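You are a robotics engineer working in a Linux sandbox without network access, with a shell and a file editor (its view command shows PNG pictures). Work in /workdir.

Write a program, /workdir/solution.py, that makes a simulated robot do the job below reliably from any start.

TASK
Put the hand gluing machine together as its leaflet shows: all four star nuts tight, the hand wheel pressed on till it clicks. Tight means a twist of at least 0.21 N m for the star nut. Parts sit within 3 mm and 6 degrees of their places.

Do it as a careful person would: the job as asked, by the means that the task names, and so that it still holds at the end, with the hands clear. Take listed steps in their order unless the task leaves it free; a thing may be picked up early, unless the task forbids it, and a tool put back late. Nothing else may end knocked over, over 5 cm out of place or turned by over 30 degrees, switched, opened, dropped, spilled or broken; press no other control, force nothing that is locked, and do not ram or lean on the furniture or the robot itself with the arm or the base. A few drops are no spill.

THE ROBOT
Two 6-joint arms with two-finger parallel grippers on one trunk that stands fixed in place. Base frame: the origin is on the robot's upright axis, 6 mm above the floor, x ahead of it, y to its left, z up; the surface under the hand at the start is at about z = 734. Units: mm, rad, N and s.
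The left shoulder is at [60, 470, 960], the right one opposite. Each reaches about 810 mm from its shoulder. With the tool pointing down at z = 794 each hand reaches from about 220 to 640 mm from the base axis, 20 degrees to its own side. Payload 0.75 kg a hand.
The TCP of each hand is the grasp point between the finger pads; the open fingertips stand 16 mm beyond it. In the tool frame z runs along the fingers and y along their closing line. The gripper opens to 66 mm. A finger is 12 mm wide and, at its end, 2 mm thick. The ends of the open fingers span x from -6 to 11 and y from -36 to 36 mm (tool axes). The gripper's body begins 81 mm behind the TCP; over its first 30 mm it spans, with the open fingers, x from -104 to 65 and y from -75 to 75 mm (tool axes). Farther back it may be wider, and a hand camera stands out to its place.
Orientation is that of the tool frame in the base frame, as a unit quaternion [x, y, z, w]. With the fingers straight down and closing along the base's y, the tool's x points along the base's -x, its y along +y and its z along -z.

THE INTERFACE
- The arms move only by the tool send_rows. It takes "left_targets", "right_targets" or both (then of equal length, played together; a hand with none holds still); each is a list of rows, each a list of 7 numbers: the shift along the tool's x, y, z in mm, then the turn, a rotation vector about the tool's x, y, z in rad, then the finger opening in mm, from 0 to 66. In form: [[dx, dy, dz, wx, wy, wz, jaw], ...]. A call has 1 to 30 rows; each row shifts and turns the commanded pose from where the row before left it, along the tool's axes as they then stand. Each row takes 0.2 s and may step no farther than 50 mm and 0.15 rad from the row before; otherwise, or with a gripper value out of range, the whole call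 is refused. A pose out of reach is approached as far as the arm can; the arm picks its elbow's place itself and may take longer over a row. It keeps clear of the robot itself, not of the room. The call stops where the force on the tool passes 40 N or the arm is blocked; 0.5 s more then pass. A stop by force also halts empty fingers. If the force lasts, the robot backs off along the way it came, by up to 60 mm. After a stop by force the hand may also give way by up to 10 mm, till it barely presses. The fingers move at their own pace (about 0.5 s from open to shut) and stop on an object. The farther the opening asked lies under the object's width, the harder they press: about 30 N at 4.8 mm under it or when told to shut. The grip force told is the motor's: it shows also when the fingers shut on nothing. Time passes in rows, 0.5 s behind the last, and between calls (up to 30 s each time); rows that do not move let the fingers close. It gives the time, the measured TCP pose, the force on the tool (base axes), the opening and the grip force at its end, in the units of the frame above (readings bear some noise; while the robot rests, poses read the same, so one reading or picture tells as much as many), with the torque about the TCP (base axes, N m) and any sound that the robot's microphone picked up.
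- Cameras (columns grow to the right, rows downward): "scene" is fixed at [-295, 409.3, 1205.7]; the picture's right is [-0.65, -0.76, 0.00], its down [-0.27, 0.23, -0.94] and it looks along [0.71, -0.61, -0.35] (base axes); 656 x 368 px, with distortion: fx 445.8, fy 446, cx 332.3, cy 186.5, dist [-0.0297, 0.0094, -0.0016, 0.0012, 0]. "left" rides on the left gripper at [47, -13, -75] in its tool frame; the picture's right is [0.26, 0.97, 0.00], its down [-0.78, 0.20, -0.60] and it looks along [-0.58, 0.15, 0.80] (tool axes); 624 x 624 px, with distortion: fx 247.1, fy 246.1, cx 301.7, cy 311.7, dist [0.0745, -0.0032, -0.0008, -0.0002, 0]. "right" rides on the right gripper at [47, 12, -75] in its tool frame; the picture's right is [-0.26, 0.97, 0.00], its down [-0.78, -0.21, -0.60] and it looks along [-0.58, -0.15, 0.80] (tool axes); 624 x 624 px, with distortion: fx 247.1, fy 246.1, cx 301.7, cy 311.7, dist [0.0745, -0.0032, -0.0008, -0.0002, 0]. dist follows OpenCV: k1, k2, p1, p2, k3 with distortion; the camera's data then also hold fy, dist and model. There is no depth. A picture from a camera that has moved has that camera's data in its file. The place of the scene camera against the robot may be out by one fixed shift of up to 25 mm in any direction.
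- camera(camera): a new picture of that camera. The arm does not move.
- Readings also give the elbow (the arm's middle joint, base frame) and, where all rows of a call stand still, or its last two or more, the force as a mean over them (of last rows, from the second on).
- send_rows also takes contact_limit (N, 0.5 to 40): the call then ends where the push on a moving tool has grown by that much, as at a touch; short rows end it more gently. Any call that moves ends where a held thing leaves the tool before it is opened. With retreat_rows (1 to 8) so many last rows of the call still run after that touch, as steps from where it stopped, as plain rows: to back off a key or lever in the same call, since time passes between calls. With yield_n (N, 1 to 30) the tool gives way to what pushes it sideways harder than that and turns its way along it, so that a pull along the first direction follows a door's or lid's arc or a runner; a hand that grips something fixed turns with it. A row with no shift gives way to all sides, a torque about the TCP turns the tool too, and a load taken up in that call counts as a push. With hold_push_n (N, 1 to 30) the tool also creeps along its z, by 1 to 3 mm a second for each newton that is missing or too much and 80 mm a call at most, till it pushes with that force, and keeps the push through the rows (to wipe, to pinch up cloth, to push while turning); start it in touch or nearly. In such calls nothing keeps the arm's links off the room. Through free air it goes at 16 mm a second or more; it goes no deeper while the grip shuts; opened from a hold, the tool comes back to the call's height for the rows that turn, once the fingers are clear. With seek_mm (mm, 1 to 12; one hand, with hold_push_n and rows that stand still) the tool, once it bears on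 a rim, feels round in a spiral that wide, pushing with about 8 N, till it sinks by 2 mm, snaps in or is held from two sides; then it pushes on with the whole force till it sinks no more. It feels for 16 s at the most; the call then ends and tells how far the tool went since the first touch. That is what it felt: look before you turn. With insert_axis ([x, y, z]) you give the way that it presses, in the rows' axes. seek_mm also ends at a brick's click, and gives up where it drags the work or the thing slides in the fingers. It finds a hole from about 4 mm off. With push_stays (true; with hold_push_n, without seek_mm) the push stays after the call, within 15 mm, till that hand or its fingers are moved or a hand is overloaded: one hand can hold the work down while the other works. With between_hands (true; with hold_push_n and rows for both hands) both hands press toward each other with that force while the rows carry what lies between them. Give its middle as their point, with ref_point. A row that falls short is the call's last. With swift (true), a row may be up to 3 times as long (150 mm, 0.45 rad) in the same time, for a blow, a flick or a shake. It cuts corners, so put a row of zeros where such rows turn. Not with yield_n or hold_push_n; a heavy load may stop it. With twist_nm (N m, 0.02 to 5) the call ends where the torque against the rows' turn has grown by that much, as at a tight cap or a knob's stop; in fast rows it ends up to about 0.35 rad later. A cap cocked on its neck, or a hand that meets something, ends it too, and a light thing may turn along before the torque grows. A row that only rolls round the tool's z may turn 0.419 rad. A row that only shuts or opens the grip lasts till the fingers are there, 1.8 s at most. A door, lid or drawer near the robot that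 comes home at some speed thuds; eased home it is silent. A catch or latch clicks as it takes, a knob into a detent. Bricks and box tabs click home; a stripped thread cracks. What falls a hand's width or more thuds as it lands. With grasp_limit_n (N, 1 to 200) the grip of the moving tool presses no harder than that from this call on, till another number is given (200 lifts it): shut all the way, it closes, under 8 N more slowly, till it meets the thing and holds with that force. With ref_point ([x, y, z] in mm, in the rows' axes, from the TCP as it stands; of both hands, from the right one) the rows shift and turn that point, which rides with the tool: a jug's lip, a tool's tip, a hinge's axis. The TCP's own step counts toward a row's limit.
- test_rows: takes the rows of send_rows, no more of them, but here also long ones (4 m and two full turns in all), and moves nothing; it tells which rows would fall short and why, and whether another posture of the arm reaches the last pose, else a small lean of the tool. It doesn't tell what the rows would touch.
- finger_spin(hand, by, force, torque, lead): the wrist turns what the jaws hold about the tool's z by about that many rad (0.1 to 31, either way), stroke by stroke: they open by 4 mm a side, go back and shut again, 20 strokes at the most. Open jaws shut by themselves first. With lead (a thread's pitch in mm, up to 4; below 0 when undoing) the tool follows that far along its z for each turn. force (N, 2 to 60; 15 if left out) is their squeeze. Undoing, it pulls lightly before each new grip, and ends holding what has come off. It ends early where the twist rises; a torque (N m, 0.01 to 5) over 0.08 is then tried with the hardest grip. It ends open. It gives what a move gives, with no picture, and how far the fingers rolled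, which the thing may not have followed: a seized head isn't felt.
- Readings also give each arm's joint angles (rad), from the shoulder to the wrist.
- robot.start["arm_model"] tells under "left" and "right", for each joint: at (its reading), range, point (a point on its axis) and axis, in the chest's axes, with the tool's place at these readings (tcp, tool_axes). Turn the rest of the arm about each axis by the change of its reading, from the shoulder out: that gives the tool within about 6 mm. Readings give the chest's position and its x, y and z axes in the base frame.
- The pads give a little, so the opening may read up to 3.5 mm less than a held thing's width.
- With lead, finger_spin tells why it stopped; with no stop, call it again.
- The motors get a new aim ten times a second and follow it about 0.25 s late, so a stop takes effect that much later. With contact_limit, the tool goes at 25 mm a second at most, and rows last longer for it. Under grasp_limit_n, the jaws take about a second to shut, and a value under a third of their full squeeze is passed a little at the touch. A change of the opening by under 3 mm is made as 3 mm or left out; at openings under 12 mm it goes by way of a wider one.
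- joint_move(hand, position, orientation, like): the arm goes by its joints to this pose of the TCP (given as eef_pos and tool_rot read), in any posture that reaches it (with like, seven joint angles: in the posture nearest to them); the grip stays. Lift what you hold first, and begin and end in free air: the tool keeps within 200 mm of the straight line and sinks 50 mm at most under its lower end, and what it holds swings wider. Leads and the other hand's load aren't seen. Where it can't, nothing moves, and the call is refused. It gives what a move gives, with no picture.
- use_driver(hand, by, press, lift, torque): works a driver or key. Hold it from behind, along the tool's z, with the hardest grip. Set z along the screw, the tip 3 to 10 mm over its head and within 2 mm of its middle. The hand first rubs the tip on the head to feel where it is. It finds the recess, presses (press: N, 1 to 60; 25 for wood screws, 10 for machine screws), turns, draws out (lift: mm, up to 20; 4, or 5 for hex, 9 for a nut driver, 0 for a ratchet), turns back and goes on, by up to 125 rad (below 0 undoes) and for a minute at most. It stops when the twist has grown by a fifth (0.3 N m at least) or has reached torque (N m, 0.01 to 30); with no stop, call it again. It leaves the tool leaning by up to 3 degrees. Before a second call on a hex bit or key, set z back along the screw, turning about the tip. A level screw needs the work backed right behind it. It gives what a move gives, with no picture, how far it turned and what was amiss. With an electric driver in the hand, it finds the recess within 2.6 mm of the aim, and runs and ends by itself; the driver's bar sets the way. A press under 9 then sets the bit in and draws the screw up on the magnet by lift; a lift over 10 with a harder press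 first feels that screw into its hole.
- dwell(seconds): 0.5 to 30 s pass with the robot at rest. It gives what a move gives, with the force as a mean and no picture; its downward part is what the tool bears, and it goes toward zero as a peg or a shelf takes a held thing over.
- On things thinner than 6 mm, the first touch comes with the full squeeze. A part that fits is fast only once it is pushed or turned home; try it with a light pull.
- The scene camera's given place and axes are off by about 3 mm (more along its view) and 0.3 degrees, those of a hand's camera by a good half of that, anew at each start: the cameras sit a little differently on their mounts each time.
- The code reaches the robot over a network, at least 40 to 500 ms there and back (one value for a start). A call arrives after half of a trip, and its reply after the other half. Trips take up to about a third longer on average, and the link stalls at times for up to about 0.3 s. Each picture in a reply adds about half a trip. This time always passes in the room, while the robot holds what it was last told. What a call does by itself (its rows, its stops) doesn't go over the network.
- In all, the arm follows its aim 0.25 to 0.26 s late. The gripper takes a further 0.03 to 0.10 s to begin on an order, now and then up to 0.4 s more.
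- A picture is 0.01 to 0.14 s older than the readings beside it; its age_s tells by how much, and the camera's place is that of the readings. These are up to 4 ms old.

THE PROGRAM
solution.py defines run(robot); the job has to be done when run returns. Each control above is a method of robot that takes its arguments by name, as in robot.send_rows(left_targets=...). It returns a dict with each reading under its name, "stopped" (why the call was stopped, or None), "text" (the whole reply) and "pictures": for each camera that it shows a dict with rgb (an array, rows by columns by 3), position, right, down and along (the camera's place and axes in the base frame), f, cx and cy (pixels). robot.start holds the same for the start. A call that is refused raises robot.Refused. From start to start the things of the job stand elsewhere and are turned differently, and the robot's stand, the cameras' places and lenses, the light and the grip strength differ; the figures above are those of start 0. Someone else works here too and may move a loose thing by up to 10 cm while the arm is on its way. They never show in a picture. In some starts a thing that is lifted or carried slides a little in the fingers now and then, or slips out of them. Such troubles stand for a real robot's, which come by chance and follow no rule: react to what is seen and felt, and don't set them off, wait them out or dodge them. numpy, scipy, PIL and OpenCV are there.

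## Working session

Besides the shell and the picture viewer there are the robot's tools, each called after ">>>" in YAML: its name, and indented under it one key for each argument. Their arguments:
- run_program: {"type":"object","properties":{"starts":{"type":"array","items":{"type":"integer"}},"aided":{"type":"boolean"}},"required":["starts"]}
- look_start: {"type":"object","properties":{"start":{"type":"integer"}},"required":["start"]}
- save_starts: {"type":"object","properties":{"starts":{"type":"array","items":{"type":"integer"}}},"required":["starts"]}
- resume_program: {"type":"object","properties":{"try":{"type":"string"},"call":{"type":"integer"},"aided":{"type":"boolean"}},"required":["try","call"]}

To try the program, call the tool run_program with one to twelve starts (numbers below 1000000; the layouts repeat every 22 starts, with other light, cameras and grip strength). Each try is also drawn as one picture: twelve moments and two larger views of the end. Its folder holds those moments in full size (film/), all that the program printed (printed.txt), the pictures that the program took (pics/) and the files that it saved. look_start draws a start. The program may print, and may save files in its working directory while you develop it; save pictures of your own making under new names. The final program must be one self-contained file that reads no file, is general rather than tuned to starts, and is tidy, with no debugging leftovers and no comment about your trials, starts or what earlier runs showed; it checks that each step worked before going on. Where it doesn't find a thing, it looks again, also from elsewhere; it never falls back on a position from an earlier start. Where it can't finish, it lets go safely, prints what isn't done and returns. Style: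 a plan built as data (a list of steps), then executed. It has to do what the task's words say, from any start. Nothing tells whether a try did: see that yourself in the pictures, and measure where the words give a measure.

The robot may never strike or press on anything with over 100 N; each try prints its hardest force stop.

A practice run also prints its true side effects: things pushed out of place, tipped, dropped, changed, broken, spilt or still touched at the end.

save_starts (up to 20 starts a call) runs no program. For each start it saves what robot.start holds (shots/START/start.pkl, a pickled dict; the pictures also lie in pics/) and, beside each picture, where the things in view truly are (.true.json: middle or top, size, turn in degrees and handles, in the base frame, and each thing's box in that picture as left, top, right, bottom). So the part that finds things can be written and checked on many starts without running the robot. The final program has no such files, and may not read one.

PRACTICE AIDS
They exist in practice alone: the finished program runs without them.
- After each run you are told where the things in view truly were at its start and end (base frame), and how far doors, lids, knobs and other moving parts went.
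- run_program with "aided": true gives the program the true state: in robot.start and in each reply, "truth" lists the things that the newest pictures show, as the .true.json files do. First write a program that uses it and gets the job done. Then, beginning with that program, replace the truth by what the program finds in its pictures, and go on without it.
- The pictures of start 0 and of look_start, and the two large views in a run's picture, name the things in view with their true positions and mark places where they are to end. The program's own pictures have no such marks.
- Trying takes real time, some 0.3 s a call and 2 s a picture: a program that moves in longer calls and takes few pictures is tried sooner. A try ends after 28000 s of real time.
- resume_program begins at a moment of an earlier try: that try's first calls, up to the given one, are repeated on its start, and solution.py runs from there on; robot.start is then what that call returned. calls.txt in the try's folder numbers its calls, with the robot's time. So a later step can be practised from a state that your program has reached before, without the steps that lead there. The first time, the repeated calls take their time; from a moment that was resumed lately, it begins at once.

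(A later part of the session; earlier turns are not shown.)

View /tmp/a.png

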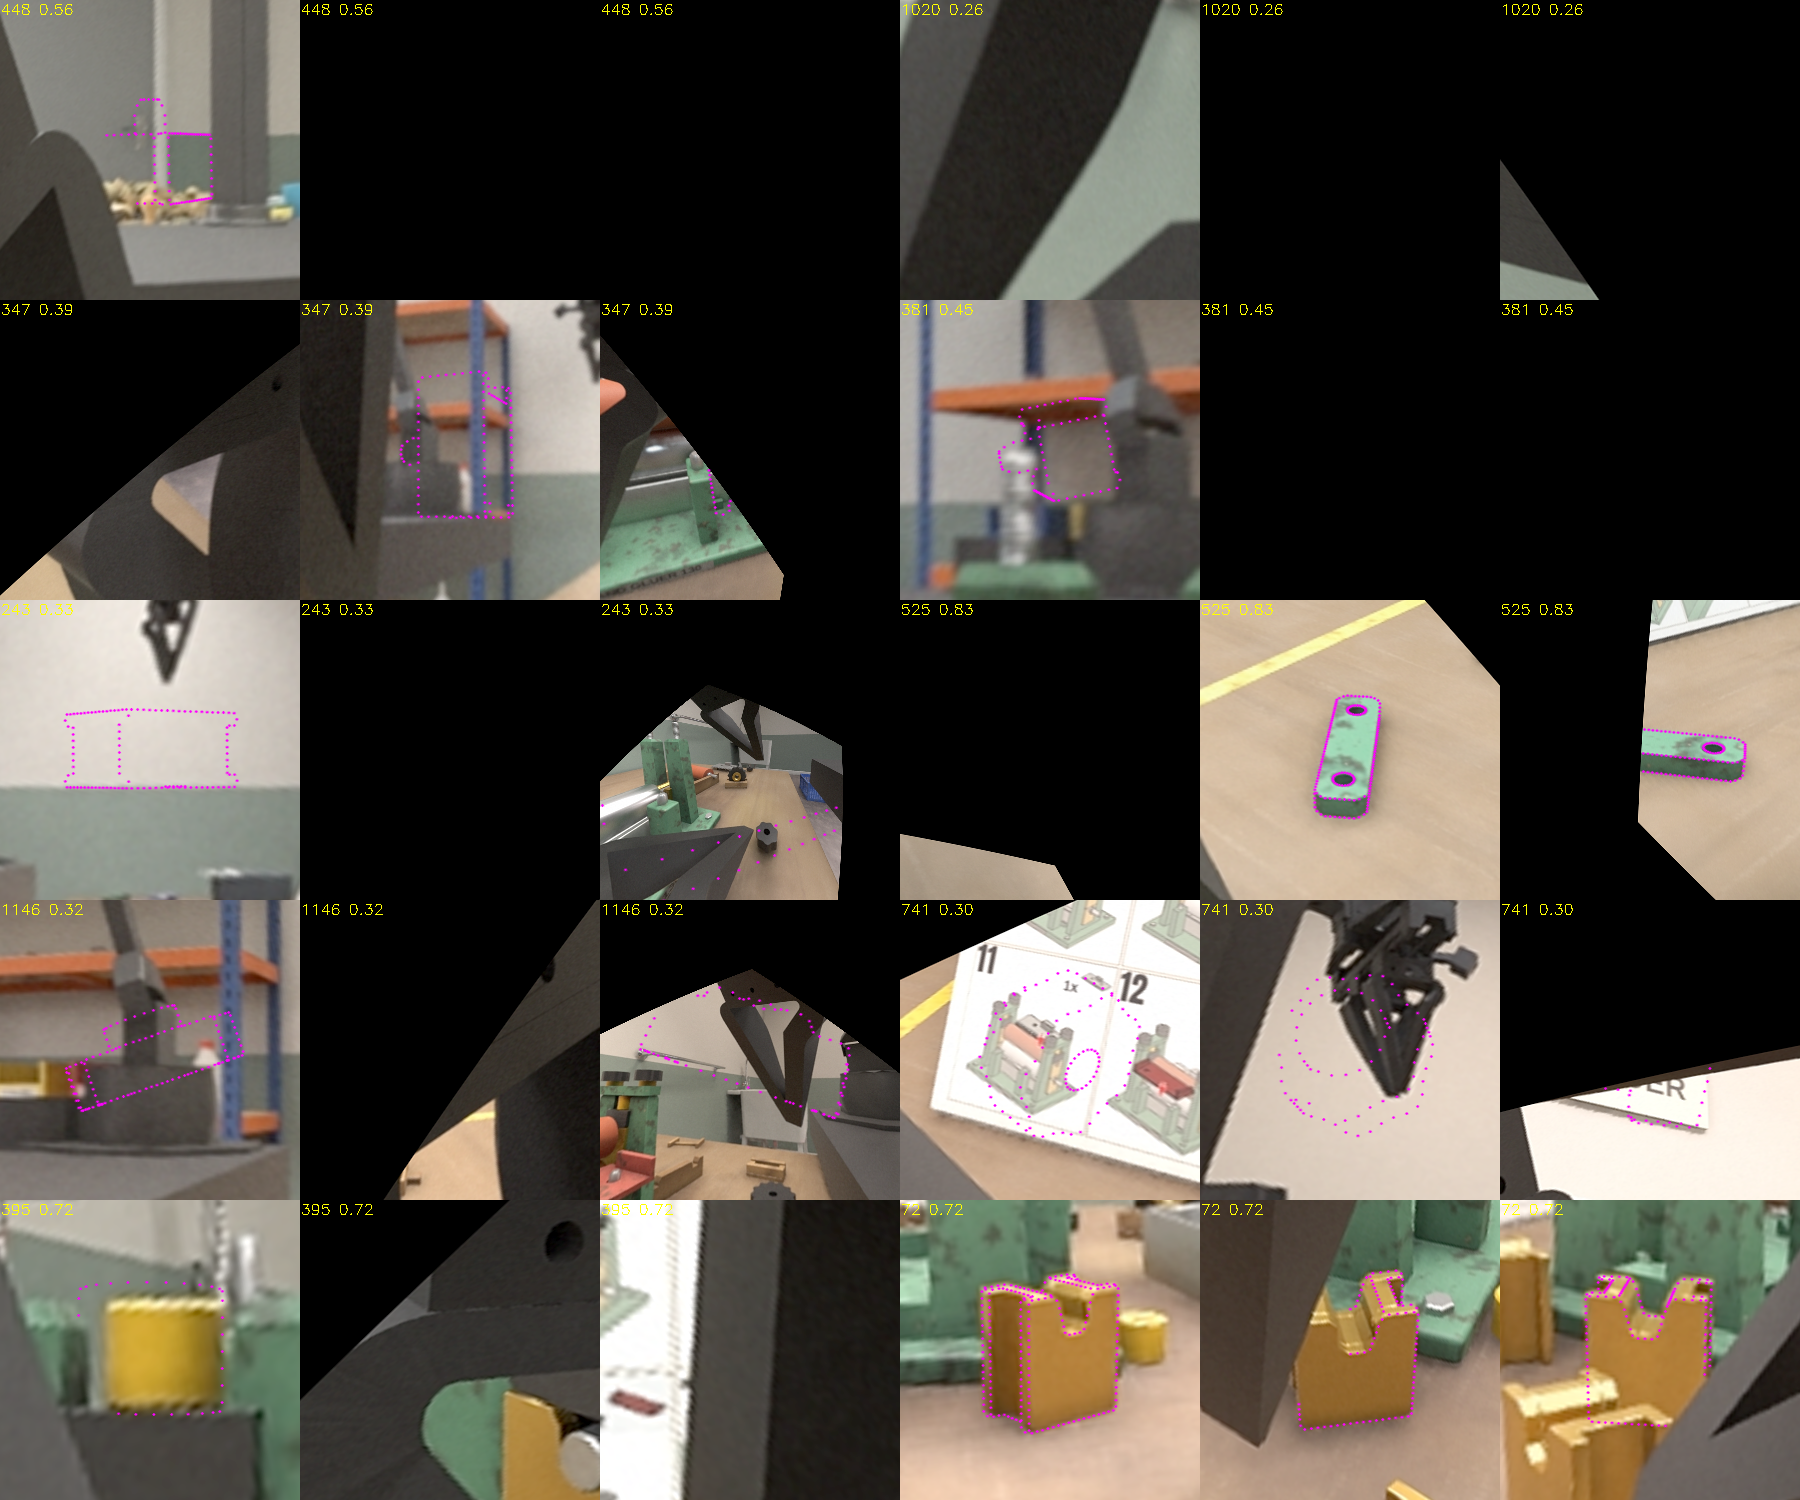

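```bash
cd /workdir; wc -l src/*.py; cat src/a_base.py src/b_geom.py src/c_arm.py
```

```text
   231 src/a_base.py
   225 src/b_geom.py
   140 src/c_arm.py
    74 src/d_calib.py
   164 src/e_models.py
   288 src/f_find.py
   385 src/g_plan.py
   281 src/h_work.py
   256 src/i_job.py
  2044 total
"""Puts the hand gluing machine together, step by step as its leaflet shows.

The arms first calibrate themselves on their own pictures.  Every thing is then found and
measured by fitting a model of it to the pictures, and the steps of PLAN are carried out,
each one checked before the next begins.  Units: mm, rad, N, s.
"""
import functools
import itertools
import operator
from dataclasses import dataclass

import cv2
import numpy as np
from scipy.ndimage import gaussian_filter
from scipy.spatial import ConvexHull
from scipy.spatial.transform import Rotation

X, Y, Z = np.eye(3)
DEG = np.pi / 180
OPEN = 66.0
FULL_GRIP = 200


LOG = [False]  #DEV
def log(*a):  #DEV
    if LOG[0]: print(*a, flush=True)  #DEV
class Trouble(Exception):
    """Something did not go as planned; the step may be tried again."""


# ---------------------------------------------------------------- poses

def rot(vector):
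    return Rotation.from_rotvec(np.array(vector, float)).as_matrix()


def rotvec(matrix):
    return Rotation.from_matrix(matrix[..., :3, :3].copy()).as_rotvec()


def pose(place=(0, 0, 0), turn=(0, 0, 0)):
    """A 4 x 4 pose from a place and a rotation vector or matrix."""
    turn = np.asarray(turn, float)
    result = np.eye(4)
    result[:3, :3] = turn if turn.ndim == 2 else rot(turn)
    result[:3, 3] = place
    return result


def inv(a):
    return np.linalg.inv(a)


def apply(a, points):
    return np.asarray(points) @ a[:3, :3].T + a[:3, 3]


def norm(v):
    return np.sqrt(np.einsum("...i,...i", v, v))


def unit(v):
    return v / np.maximum(norm(v), 1e-9)[..., None]


def swing(a, b):
    """The shortest turn that takes unit vector a to b."""
    return rot(unit(np.cross(a + [1e-7, 2e-7, 3e-7], b)) * np.arccos(np.clip(a @ b, -1, 1)))


def shifted(a, by):
    return pose(by) @ a


def heading(v):
    return np.arctan2(v[..., 1], v[..., 0])


def wrap(angle):
    return (angle + np.pi) % (2 * np.pi) - np.pi


def between(a, b, share):
    """The pose that share of the way from a to b."""
    return pose(a[:3, 3] + share * (b[:3, 3] - a[:3, 3]), a[:3, :3] @ rot(share * rotvec(inv(a) @ b)))


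def difference(a, b):
    """The shift and the turn that take pose b to pose a, in the axes that both are given in."""
    return np.concatenate([a[..., :3, 3] - b[:3, 3], rotvec(a[..., :3, :3] @ b[:3, :3].T)], -1)


def pointing_down(yaw, pitch=0.0, roll=0.0):
    """Tool axes: fingers down, turned by yaw, then swung forward by pitch and sideways by roll."""
    return rot(yaw * Z) @ rot(-pitch * Y) @ rot(roll * X) @ np.diag([-1.0, 1, -1])


# ---------------------------------------------------------------- kinematics

class Chain:
    """One arm's joints and camera, corrected by the errors that calibration finds."""

    JOINTS = [0, 1, 3, 4, 5, 6]

    def __init__(self, start, name):
        model = start["arm_model"][name]
        points = np.array(model["point"])
        self.sign = np.sign(model["axis"][0][2])
        self.shoulder = points[1] + np.round(start["chest position"])
        self.upper, self.fore = norm(points[3] - points[1]), norm(points[5] - points[3])
        self.hand = norm(model["tcp"] - points[5])
        self.crank = model["at"][3] - np.arccos(unit(points[3] - points[1]) @ unit(points[5] - points[3]))
        self.range = np.array(model["range"])[self.JOINTS]
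        self.mount = inv(read_tool(start, name)) @ read_camera(start["pictures"][name])
        self.correct(np.zeros(18))

    def correct(self, errors):
        """Takes the six joints' offsets, then shift and turn of the camera, then those of the arm's foot."""
        self.errors, self.offset = errors, errors[:6]
        self.camera = shifted(self.mount, errors[6:9]) @ pose(turn=errors[9:12])
        self.foot = pose(self.shoulder + errors[12:15], errors[15:])

    def links(self, q):
        """Elbow, wrist and tool pose for joint readings q (one set or many)."""
        q = (q + self.offset)[..., None]
        waist = self.foot[:3, :3] @ rot(self.sign * q[..., 0, :] * Z)
        elbow = self.foot[:3, 3] + self.upper * (waist @ rot((q[..., 1, :] + self.crank) * Y))[..., 2]
        axes = waist @ rot((q[..., 1, :] + q[..., 2, :]) * Y)
        wrist = elbow + self.fore * axes[..., 2]
        axes = axes @ rot(self.sign * q[..., 3, :] * Z) @ rot(q[..., 4, :] * Y) @ rot(self.sign * q[..., 5, :] * Z)
        tool = np.zeros(axes.shape[:-2] + (4, 4))
        tool[..., :3, :3], tool[..., :3, 3], tool[..., 3, 3] = axes, wrist + self.hand * axes[..., 2], 1
        return elbow, wrist, tool

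    def forward(self, q):
        return self.links(q)[2]

    def slopes(self, q, point):
        """The pose of a point of the tool, and how it shifts and turns with each joint."""
        place, *moved = self.forward(q + 1e-5 * np.eye(7, 6, -1)) @ pose(point)
        return place, difference(np.array(moved), place).T * 1e5

    def inverse(self, tool):
        """Joint readings for tool poses (one or many), and the room left to the nearest limit (rad)."""
        tool = inv(self.foot) @ tool
        reach = tool[..., :3, 3] - self.hand * tool[..., :3, 2]
        cosine = (norm(reach) ** 2 - self.upper ** 2 - self.fore ** 2) / (2 * self.upper * self.fore)
        bend = np.arccos(np.clip(cosine, -1, 1))
        lean = np.arctan2(norm(reach[..., :2]), reach[..., 2])
        lean = lean - np.arctan2(self.fore * np.sin(bend), self.upper + self.fore * np.cos(bend))
        waist = heading(reach)
        arm = rot(waist[..., None] * Z) @ rot((lean + bend)[..., None] * Y)
        w = np.swapaxes(arm, -1, -2) @ tool[..., :3, :3]
        q = np.stack([self.sign * waist, lean - self.crank, bend + self.crank,
                      self.sign * np.arctan2(w[..., 1, 2], w[..., 0, 2]), np.arccos(np.clip(w[..., 2, 2], -1, 1)),
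                      self.sign * np.arctan2(w[..., 2, 1], -w[..., 2, 0])], -1) - self.offset
        room = (np.minimum(q - self.range[:, 0], self.range[:, 1] - q) - [0.08, 0.025, 0.08, 0.08, 0.08, 0.15]).min(-1)
        flexion = q[..., 4] + min(self.offset[4], 0)
        return q, np.min([room, bend - 0.36, flexion - 0.13, 1.75 - abs(q[..., 3]), 1.9 - abs(waist)], axis=0)


def read_tool(reply, name):
    return pose(reply[name + "_eef_pos"], Rotation.from_quat(reply[name + "_tool_rot"]).as_matrix())


# ---------------------------------------------------------------- pictures

def read_camera(data):
    axes = np.column_stack([data["right"], data["down"], data["along"]])
    return pose(data["position"], Rotation.from_matrix(axes).as_matrix())


class Picture:
    """A hand camera's picture, with the posture and the opening at which it was taken."""

    TONES = 20 * np.sqrt(np.arange(256, dtype=np.float32) + 10)

    def __init__(self, data, chain, angles, opening):
        self.rgb = np.ascontiguousarray(data["rgb"])
        self.focal, self.middle = np.array([data["f"], data["fy"]]), np.array([data["cx"], data["cy"]])
        self.dist = np.array(data["dist"], float)
        self.chain, self.angles, self.opening = chain, angles, opening
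        self.place()

    def place(self, correction=np.eye(4)):
        self.tool = correction @ self.chain.forward(self.angles)
        self.pose = self.tool @ self.chain.camera
        self.eye = self.pose[:3, 3]

    def project(self, points):
        """Pixels of points; those far out of view come out at (-99, -99)."""
        local = (points - self.eye) @ self.pose[:3, :3]
        depth = np.maximum(local[..., 2], 1e-3)
        x, y = local[..., 0] / depth, local[..., 1] / depth
        k1, k2, p1, p2 = self.dist[:4]
        r = x * x + y * y
        gain = 1 + r * (k1 + r * k2)
        pixels = np.stack([x * gain + 2 * p1 * x * y + p2 * (r + 2 * x * x),
                           y * gain + 2 * p2 * x * y + p1 * (r + 2 * y * y)], -1) * self.focal + self.middle
        return np.where((r < 4)[..., None], pixels, -99)

    def inside(self, pixels, border=3):
        return ((pixels > border) & (pixels < np.array(self.rgb.shape[1::-1]) - 1 - border)).all(-1)

    def gradients(self, pixels):
        """Colour gradients along columns and rows at an array of pixels, with dark tones stretched."""
        low = np.clip(pixels[:, [0, -1]].min((0, 1)) - 4, 0, np.array(self.rgb.shape[1::-1]) - 8).astype(int)
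        high = np.maximum(pixels[:, [0, -1]].max((0, 1)) + 6, low + 8).astype(int)
        tones = cv2.GaussianBlur(cv2.LUT(self.rgb[low[1]:high[1], low[0]:high[0]], self.TONES), (0, 0), 0.6)
        return [sample(cv2.Scharr(tones, -1, dx, 1 - dx, scale=1 / 32), pixels - low) for dx in (1, 0)]

    def edge_distances(self):
        """For each of eight directions, how far each pixel lies from the nearest edge that runs that way."""
        tones = cv2.GaussianBlur(cv2.LUT(self.rgb, self.TONES), (0, 0), 0.8)
        gx, gy = (cv2.Scharr(tones, -1, dx, 1 - dx) for dx in (1, 0))
        plain = cv2.Canny(gx.astype(np.int16), gy.astype(np.int16), 70, 150, L2gradient=True) == 0
        twice = np.arctan2(-2 * (gx * gy).sum(-1), (gy ** 2 - gx ** 2).sum(-1))
        return np.array([cv2.distanceTransform(np.uint8(plain | (np.cos(twice - k * np.pi / 4) < 0.7)), cv2.DIST_L2, 3)
                         for k in range(8)])

    def rays(self, pixels):
        """Unit directions of pixels in the camera's own axes."""
        matrix = np.array([[self.focal[0], 0, self.middle[0]], [0, self.focal[1], self.middle[1]], [0, 0, 1]])
        flat = cv2.undistortPointsIter(np.array(pixels, float).reshape(-1, 1, 2), matrix, self.dist,
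                                       None, None, (cv2.TERM_CRITERIA_COUNT, 30, 0))[:, 0]
        return unit(np.column_stack([flat, np.ones(len(flat))]))


def sample(image, pixels):
    """The image's values at a two-dimensional array of pixels."""
    return cv2.remap(image, pixels.astype(np.float32), None, cv2.INTER_LINEAR)
from a_base import *
# ---------------------------------------------------------------- shapes

DIRECTIONS = np.array([rot(2.4 * n * Z) @ [np.sqrt(1 - z * z), 0, z] for n, z in enumerate(np.linspace(-1, 1, 240))])


class Shape:
    """A union of convex solids, each given by its corners, with round holes (middle, normal, radius)."""

    def __init__(self, solids, holes=(), step=2.0):
        self.solids, self.corners = solids, np.vstack(solids)
        self.low, self.high = self.corners.min(0), self.corners.max(0)
        self.middle = (self.low + self.high) / 2
        self.radius = norm(self.corners - self.middle).max()
        hulls = [ConvexHull(solid) for solid in solids]
        faces = [np.unique(hull.equations.round(4), axis=0) for hull in hulls]
        self.faces = np.vstack(faces)
        self.first = np.cumsum([0] + [len(f) for f in faces[:-1]])
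        edges = np.concatenate([self.hull_edges(hull, step) for hull in hulls])
        point, _, one, other = edges.transpose(1, 0, 2)
        free = (self.distance(point + 0.3 * one - 0.1 * other) > 0) & (self.distance(point + 0.3 * other - 0.1 * one) > 0)
        self.edges = np.concatenate([edges[free]] + [self.hole_edges(*hole) for hole in holes])
        self.cloud = thinned(np.vstack([self.corners, point]), 4.0)

    @staticmethod
    def hull_edges(hull, step):
        """Samples along a solid's edges: point, direction, and the normals of the two faces that meet."""
        found = []
        for i, k in itertools.product(range(len(hull.simplices)), range(3)):
            one, other = hull.equations[[i, hull.neighbors[i, k]], :3]
            if hull.neighbors[i, k] > i and one @ other < 0.995:
                a, b = hull.points[np.delete(hull.simplices[i], k)]
                count = max(1, int(norm(b - a) / step))
                found += [(a + (b - a) * (n + 0.5) / count, unit(b - a), one, other) for n in range(count)]
        return np.array(found)

    @staticmethod
    def hole_edges(middle, normal, radius):
        spokes = rot(np.outer(np.arange(24) * 15 * DEG, normal)) @ X
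        return np.array([(middle + radius * s, np.cross(normal, s), normal, normal) for s in spokes])

    def distance(self, points):
        """How far points lie outside the shape, at the least; negative inside."""
        heights = points @ self.faces[:, :3].T + self.faces[:, 3]
        return np.maximum.reduceat(heights, self.first, axis=-1).min(-1)

    def hides(self, eye, points):
        """Whether the shape stands between the eye and each of the points."""
        at_eye = self.faces[:, :3] @ eye + self.faces[:, 3]
        rate = (points - eye) @ self.faces[:, :3].T + 1e-9
        cross = -at_eye / rate
        enter = np.maximum.reduceat(np.where(rate < 0, cross, 0), self.first, axis=1)
        leave = np.minimum.reduceat(np.where(rate > 0, cross, 1), self.first, axis=1)
        return (enter < leave).any(1)

    def outline(self, eye):
        """The edges that show from the eye: points, directions and outward directions."""
        point, along, one, other = self.edges.transpose(1, 0, 2)
        view = unit(eye - point)
        front, back = (view * one).sum(1), (view * other).sum(1)
        fold = (one * other).sum(1)
        keep = (front * back < 0) | ((np.minimum(front, back) > 0.12) & ((fold < 0.6) | (fold > 0.999)))
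        return point[keep], along[keep], unit(one + other)[keep]

    def aspects(self):
        """For each of DIRECTIONS, points on the edges that show, points a little along them, and points inside."""
        found = []
        for eye in self.middle + (130 + self.radius) * DIRECTIONS:
            point, along, outward = self.outline(eye)
            weight = np.cumsum(~self.hides(eye, point + 0.6 * outward) * norm(np.cross(along, unit(eye - point))))
            point, along = (a[np.searchsorted(weight, np.linspace(0.01, 0.99, 48) * weight[-1])] for a in (point, along))
            found.append((point, point + along, 0.85 * point + 0.15 * self.middle))
        return np.array(found)


def thinned(points, cell):
    return points[np.unique(np.floor(points / cell), axis=0, return_index=True)[1]]


def box(x, y, z):
    """Corners of a box; each side is a pair of bounds or a half width."""
    return np.array(list(itertools.product(*[(-v, v) if np.isscalar(v) else v for v in (x, y, z)])), float)


def turned(profile, x=0.0, y=0.0, sides=20):
    """Corners of an upright round solid from (height, radius) pairs."""
    angles = np.arange(sides) * 2 * np.pi / sides
    return np.array([(x + r * np.cos(a), y + r * np.sin(a), z) for z, r in profile for a in angles])


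def along_y(profile, sides=24):
    return turned(profile, sides=sides)[:, [0, 2, 1]]


def stacked(*levels):
    """Corners of a solid from rectangles (x bounds, y bounds, height)."""
    return np.vstack([box(x, y, (z,)) for x, y, z in levels])


def mirrored(solid, axes):
    """The solid and its mirror images across the named axes."""
    return [solid * [sx, sy, 1] for sx in ((1, -1) if "x" in axes else (1,)) for sy in ((1, -1) if "y" in axes else (1,))]


def lobes(count, inner, outer, low, high):
    """The solids of a star-shaped knob."""
    half = np.pi / count
    lobe = np.array([(r * np.cos(a), r * np.sin(a), z) for z in (low, high)
                     for a, r in ((0, -1), (-half, inner), (-half / 5, outer), (half / 5, outer), (half, inner))])
    return [lobe @ rot(2 * half * k * Z).T for k in range(count)]


def finger_solids(opening):
    finger = stacked(((-0.5, 9.5), (0, 2), 16), ((-21, 23), (5, 26), -35), ((-28, 29), (7, 29), -52), (20, (7, 30), -78))
    return mirrored(finger + opening / 2 * Y, "y")


BODY = [np.vstack([box(16, 75, (-97, -76)), box((-38, 22), 20, (-97, -84))]), box((-38, 17), 17, (-133, -96)),
        stacked(((-104, -92), 24, -96), ((-116, -37), 24, -117), ((-78, -37), 24, -137)),
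        stacked(((47,), 26, -69), ((47, 65), 26, -78), ((20, 55), 26, -92))]
WRIST = [box((-36, 12), 26, (-168, -133)), box((-20, 15), 27, (-212, -168))]
FOREARM = [box(20, 30, (-440, -195))]


@functools.cache
def hand_shape(opening, with_body=True):
    return Shape(finger_solids(opening) + (BODY if with_body else []), step=8.0)


# ---------------------------------------------------------------- fitting models to pictures

def in_sight(picture, points, screens):
    """Which points show in the picture, behind neither its own fingers nor a (shape, pose) of screens."""
    seen = picture.inside(picture.project(points))
    for shape, place in [(hand_shape(round(picture.opening - 2.5), False), picture.tool), *screens]:
        local, eye = apply(inv(place), points), apply(inv(place), picture.eye)
        near = seen & (norm(np.cross(unit(local - eye), shape.middle - eye)) < shape.radius)
        if near.any():
            seen[near] = ~shape.hides(eye, local[near])
    return seen


def free_view(picture, margin):
    """A mask of the pixels that lie at least `margin` pixels from the hand's own fingers."""
    mask = np.ones(picture.rgb.shape[:2], np.uint8)
    mask[-35:] = 0
    for finger in finger_solids(picture.opening):
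        points = np.concatenate([np.linspace(a, b, 12) for a, b in itertools.combinations(finger, 2)])
        pixels = picture.project(apply(picture.tool, points))
        cv2.fillConvexPoly(mask, cv2.convexHull(pixels[pixels[:, 0] != -99].astype(np.int32)), 0)
    return cv2.erode(mask, np.ones((2 * margin + 1, 2 * margin + 1)))


def edge_matches(picture, shape, place, screens, reach):
    """Looks across each edge of the placed shape for edges in the picture, up to `reach` mm away.

    Returns for each edge sample how its pixel moves across the edge with a shift and a turn of
    the shape, pixels per mm, and the offsets and strengths of the picture's edges beside it.
    """
    point, along, outward = shape.outline(apply(inv(place), picture.eye))
    seen = in_sight(picture, apply(place, point + 0.6 * outward), [(shape, place), *screens])
    point, along = point[seen], along[seen]
    if len(point) < 8:
        return None
    pixel = picture.project(apply(place, point))
    moves = np.stack([picture.project(apply(place, point + 0.1 * axis)) - pixel for axis in (X, Y, Z)], -1) * 10
    tangent = np.einsum("nij,nj->ni", moves, along)
    scale = np.sqrt((moves ** 2).sum((1, 2)) / 2)
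    weight = np.minimum(norm(tangent) / scale, 1)
    tangent = unit(tangent)
    normal = tangent[:, ::-1] * [1, -1]
    slope = np.einsum("ni,nij->nj", normal, moves)
    span = min(reach * np.median(scale) + 2, 25)
    steps = np.arange(-span, span + 0.1, 0.5)
    strip = pixel[:, None] + steps[:, None] * normal[:, None]
    gx, gy = picture.gradients(strip)
    across = norm(gx * normal[:, :1, None] + gy * normal[:, 1:, None])
    aside = norm(gx * tangent[:, :1, None] + gy * tangent[:, 1:, None])
    before, here, after = across[:, :-2], across[:, 1:-1], across[:, 2:]
    peak = (here > before) & (here >= after) & (here > 1.5 * aside[:, 1:-1]) & picture.inside(strip[:, 1:-1])
    offset = steps[1:-1] + 0.25 * (after - before) / np.maximum(2 * here - before - after, 1e-6)
    strength = peak * here ** 2 / (here ** 2 + 25)
    best = np.argsort(-strength, axis=1)[:, :6]
    return (np.hstack([slope, np.cross(point - shape.middle, slope)]), scale, weight,
            np.take_along_axis(offset * peak, best, 1), np.take_along_axis(strength, best, 1))


def moved_by(shape, place, change):
    """The pose after a shift and a turn about the shape's middle, in the shape's own axes."""
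    return place @ pose(shape.middle + change[:3], change[3:]) @ pose(-shape.middle)


def fit(shape, place, pictures, slack, axes=None, screens=(), reach=3.0, prior=None):
    """Fits a shape's pose to the edges in the pictures; returns it with a score from 0 to 1.

    `slack` tells how far the pose may well lie from `prior`, as shifts and turns in `axes`.
    """
    prior = place if prior is None else prior
    axes = pose(apply(prior, shape.middle)) if axes is None else axes

    def strain(candidate):
        error = inv(axes) @ candidate @ inv(prior) @ axes
        return np.r_[error[:3, 3], rotvec(error)] / slack

    score = 0.0
    for span in (reach, max(reach / 3, 1.0), 0.8):
        matches = [m for m in (edge_matches(p, shape, place, screens, span) for p in pictures) if m]
        if not matches:
            return place, 0.0
        slopes, scale, weight, offset, strength = (np.concatenate(m) for m in zip(*matches))
        pull = strain(place)
        spring = np.column_stack([strain(moved_by(shape, place, 1e-4 * e)) - pull for e in np.eye(6)]) * 1e4
        change = np.zeros(6)
        for share in np.geomspace(0.7, 0.15, 10):
            width = np.maximum(share * span * scale, 0.7)[:, None]
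            belief = strength * np.exp(-0.5 * ((offset - (slopes @ change)[:, None]) / width) ** 2)
            aim = (belief * offset).sum(1) / (belief.sum(1) + 1e-9)
            trust = weight * belief.sum(1) / (belief.sum(1) + 0.5) / np.maximum(width[:, 0], 1.2) ** 2
            change = np.linalg.solve((slopes.T * trust) @ slopes + spring.T @ spring,
                                     slopes.T @ (trust * aim) - spring.T @ pull)
        miss = (offset - (slopes @ change)[:, None]) / np.maximum(0.5 * scale, 0.9)[:, None]
        score = weight @ (strength * np.exp(-0.5 * miss ** 2)).max(1) / (weight.sum() + 3)
        place = moved_by(shape, place, change)
    return place, score
from b_geom import *
# ---------------------------------------------------------------- moving an arm

class Stopped(Trouble):
    """The robot ended a move early."""


class Arm:
    """Moves one arm along joint paths, leading each joint by what sag and friction make it trail."""

    def __init__(self, robot, name):
        self.robot, self.name = robot, name
        self.nominal, self.chain = Chain(robot.start, name), Chain(robot.start, name)
        self.aim, self.adrift = read_tool(robot.start, name), False
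        self.opening, self.sounds = OPEN, ""
        self.bias, self.way = np.zeros(6), np.zeros(6)
        self.read(robot.start)
        self.goal = self.angles

    def read(self, reply):
        self.reply = reply
        rough = np.array(reply[self.name + "_joint angles"])[Chain.JOINTS]
        tool, slopes = self.nominal.slopes(rough, np.zeros(3))
        weights = np.array([20, 20, 20, 1700, 1700, 1700])
        error = difference(read_tool(reply, self.name), tool) * weights
        self.angles = rough + np.linalg.lstsq(np.vstack([slopes * weights[:, None], 1700 * np.eye(6)]), np.r_[error, np.zeros(6)])[0]
        self.tool = self.chain.forward(self.angles)
        self.width = reply[self.name + "_grip_width"]
        self.sounds += str(reply.get("heard") or "")
        self.heard = [l for l in reply["text"].split("\n") if not l.startswith(("t:", "left_", "right_", "chest", "left joints", "right joints"))] or ""  #DEV

    def picture(self):
        data = self.robot.camera(camera=self.name)["pictures"][self.name]
        angles = self.nominal.inverse(read_camera(data) @ inv(self.chain.mount))[0]
        return Picture(data, self.chain, angles, self.width)

    def lead(self, q):
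        """How far the command has to lie ahead of posture q, given the ways that the joints last moved."""
        reach = norm((self.nominal.links(q)[1] - self.nominal.shoulder)[:2])
        sag = np.array([0, reach / 25 - 2.5, 1, 4, 2, -3])
        play = np.array([0.6, 3.5 + reach / 32, 6.5, 1.2, 1, 0.8])
        return 1e-3 * (self.way * play - sag)

    def regain_aim(self):
        """In free air, makes the commanded pose known again after a stop."""
        if self.adrift:
            self.read(self.robot.joint_move(hand=self.name, position=self.aim[:3, 3].tolist(),
                                            orientation=Rotation.from_matrix(self.aim[:3, :3]).as_quat().tolist(),
                                            like=list(self.reply[self.name + "_joint angles"])))
            self.goal, self.adrift = self.angles, False

    def send(self, aims, rest=0, **options):
        """Sends the rows that take the commanded pose through the aims, and `rest` still ones."""
        poses = [self.aim]
        for aim in aims:
            last = poses[-1]
            change = abs(difference(inv(last) @ aim, np.eye(4)))
            rolls_only = change[:5].max() < 1e-6
            count = int(max(norm(change[:3]) / 48, norm(change[3:]) / (0.41 if rolls_only else 0.145))) + 1
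            poses += [between(last, aim, (n + 1) / count) for n in range(count)]
        poses += poses[-1:] * rest
        rows = [[*difference(inv(a) @ b, np.eye(4)).round(7).tolist(), float(self.opening)] for a, b in zip(poses, poses[1:])]
        for first in range(0, len(rows), 30):
            self.read(self.robot.send_rows(**{self.name + "_targets": rows[first:first + 30]}, **options))
            if self.reply["stopped"]:
                self.aim, self.goal, self.adrift = read_tool(self.reply, self.name), self.angles, True
                log("   STOP", self.reply["stopped"], self.reply[self.name + "_force"], self.width, self.tool[:3, 3])  #DEV
                raise Stopped(f"the {self.name} arm was stopped: {self.reply['stopped']}")
        self.aim = poses[-1]

    def follow(self, path, free=True, rest=0, **options):
        """Goes through postures, a row each.  In free air it learns how far the joints end up off them."""
        aims = []
        for goal in path:
            self.way = np.clip(self.way + (goal - self.goal) / 6e-4, -1, 1)
            self.goal = goal
            aims.append(goal + self.lead(goal))
        aims = self.nominal.forward(np.clip(aims, *self.nominal.range.T))
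        aims[:, :3, :3], aims[:, :3, 3] = rot(-self.bias[3:]) @ aims[:, :3, :3], aims[:, :3, 3] - self.bias[:3]
        self.send(aims, rest, **options)
        log("      >", len(path), self.miss() * [1, 1, 1, 1e3, 1e3, 1e3], "F", np.array(self.reply[self.name + "_force"]), "w", self.width, self.heard)  #DEV
        if free:
            self.learn()

    def miss(self):
        return difference(*self.nominal.forward(np.array([self.angles, self.goal])))

    def learn(self):
        """Takes the present miss as one that later moves are to make up for."""
        limit = np.repeat([10, 0.04], 3)
        self.bias, self.goal = np.clip(self.bias + self.miss(), -limit, limit), self.angles

    def paced(self, postures, speed):
        """Rows along a chain of postures, easing in and out, at about `speed` mm a row at most."""
        postures = np.array(postures)
        tools = self.chain.forward(postures)
        turns = np.maximum(norm(rotvec(inv(tools[:-1]) @ tools[1:])), 0.7 * abs(np.diff(postures, axis=0)).max(1))
        lengths = np.r_[0, np.cumsum(np.maximum(norm(np.diff(tools[:, :3, 3], axis=0)), 280 * turns) + 1e-6)]
        count = int(lengths[-1] / speed + min(lengths[-1] / 6, 2)) + 1
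        rates = np.minimum(np.minimum(np.arange(count), np.arange(count)[::-1]) + 1, 3)
        marks = np.cumsum(rates) / rates.sum() * lengths[-1]
        return np.column_stack([np.interp(marks, lengths, column) for column in postures.T])

    def line(self, target, speed=15, **options):
        """Moves the tool straight to a pose."""
        start = self.chain.forward(self.goal)
        postures = self.chain.inverse(np.array([between(start, target, share) for share in np.linspace(0, 1, 8)]))[0]
        self.follow(self.paced(postures, speed), **options)

    def settle(self, target, point, tolerance, tries=6):
        """Nudges the joints till a point of the tool is where the target pose has it, within (x, y, z) mm.

        The shoulder and the elbow, which stick, are left alone where the other joints will do.
        """
        weights = 1 / np.r_[tolerance, [0.012 + 0.012 * min(tolerance)] * 3]
        for _ in range(tries):
            place, slopes = self.chain.slopes(self.angles, point)
            error = difference(target @ pose(point), place) * weights
            log("    settle", error / weights * [1, 1, 1, 1e3, 1e3, 1e3])  #DEV
            if norm(error[:3]) < 1 and norm(error[3:]) < 1.5:
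                break
            options = []
            for held in ([], [1], [2], [1, 2]):
                used = slopes * weights[:, None]
                used[:, held] = 0
                step = np.linalg.solve(used.T @ used + 400 * np.eye(6), used.T @ error)
                options.append((norm(used @ step - error) ** 2 + (step * self.way < 0)[1:3] @ [0.4, 0.2] - 0.03 * len(held), step))
            self.follow([self.angles + min(options, key=operator.itemgetter(0))[1]])

    def open(self, opening):
        self.opening = min(opening, OPEN)
        self.send([], 2)

    def shut(self, force=FULL_GRIP):
        """Shuts the fingers.  A thing that gives way in them can end the first call."""
        self.opening = 0
        try:
            self.send([], 2, grasp_limit_n=force)
        except Stopped:
            self.send([], 2)
```

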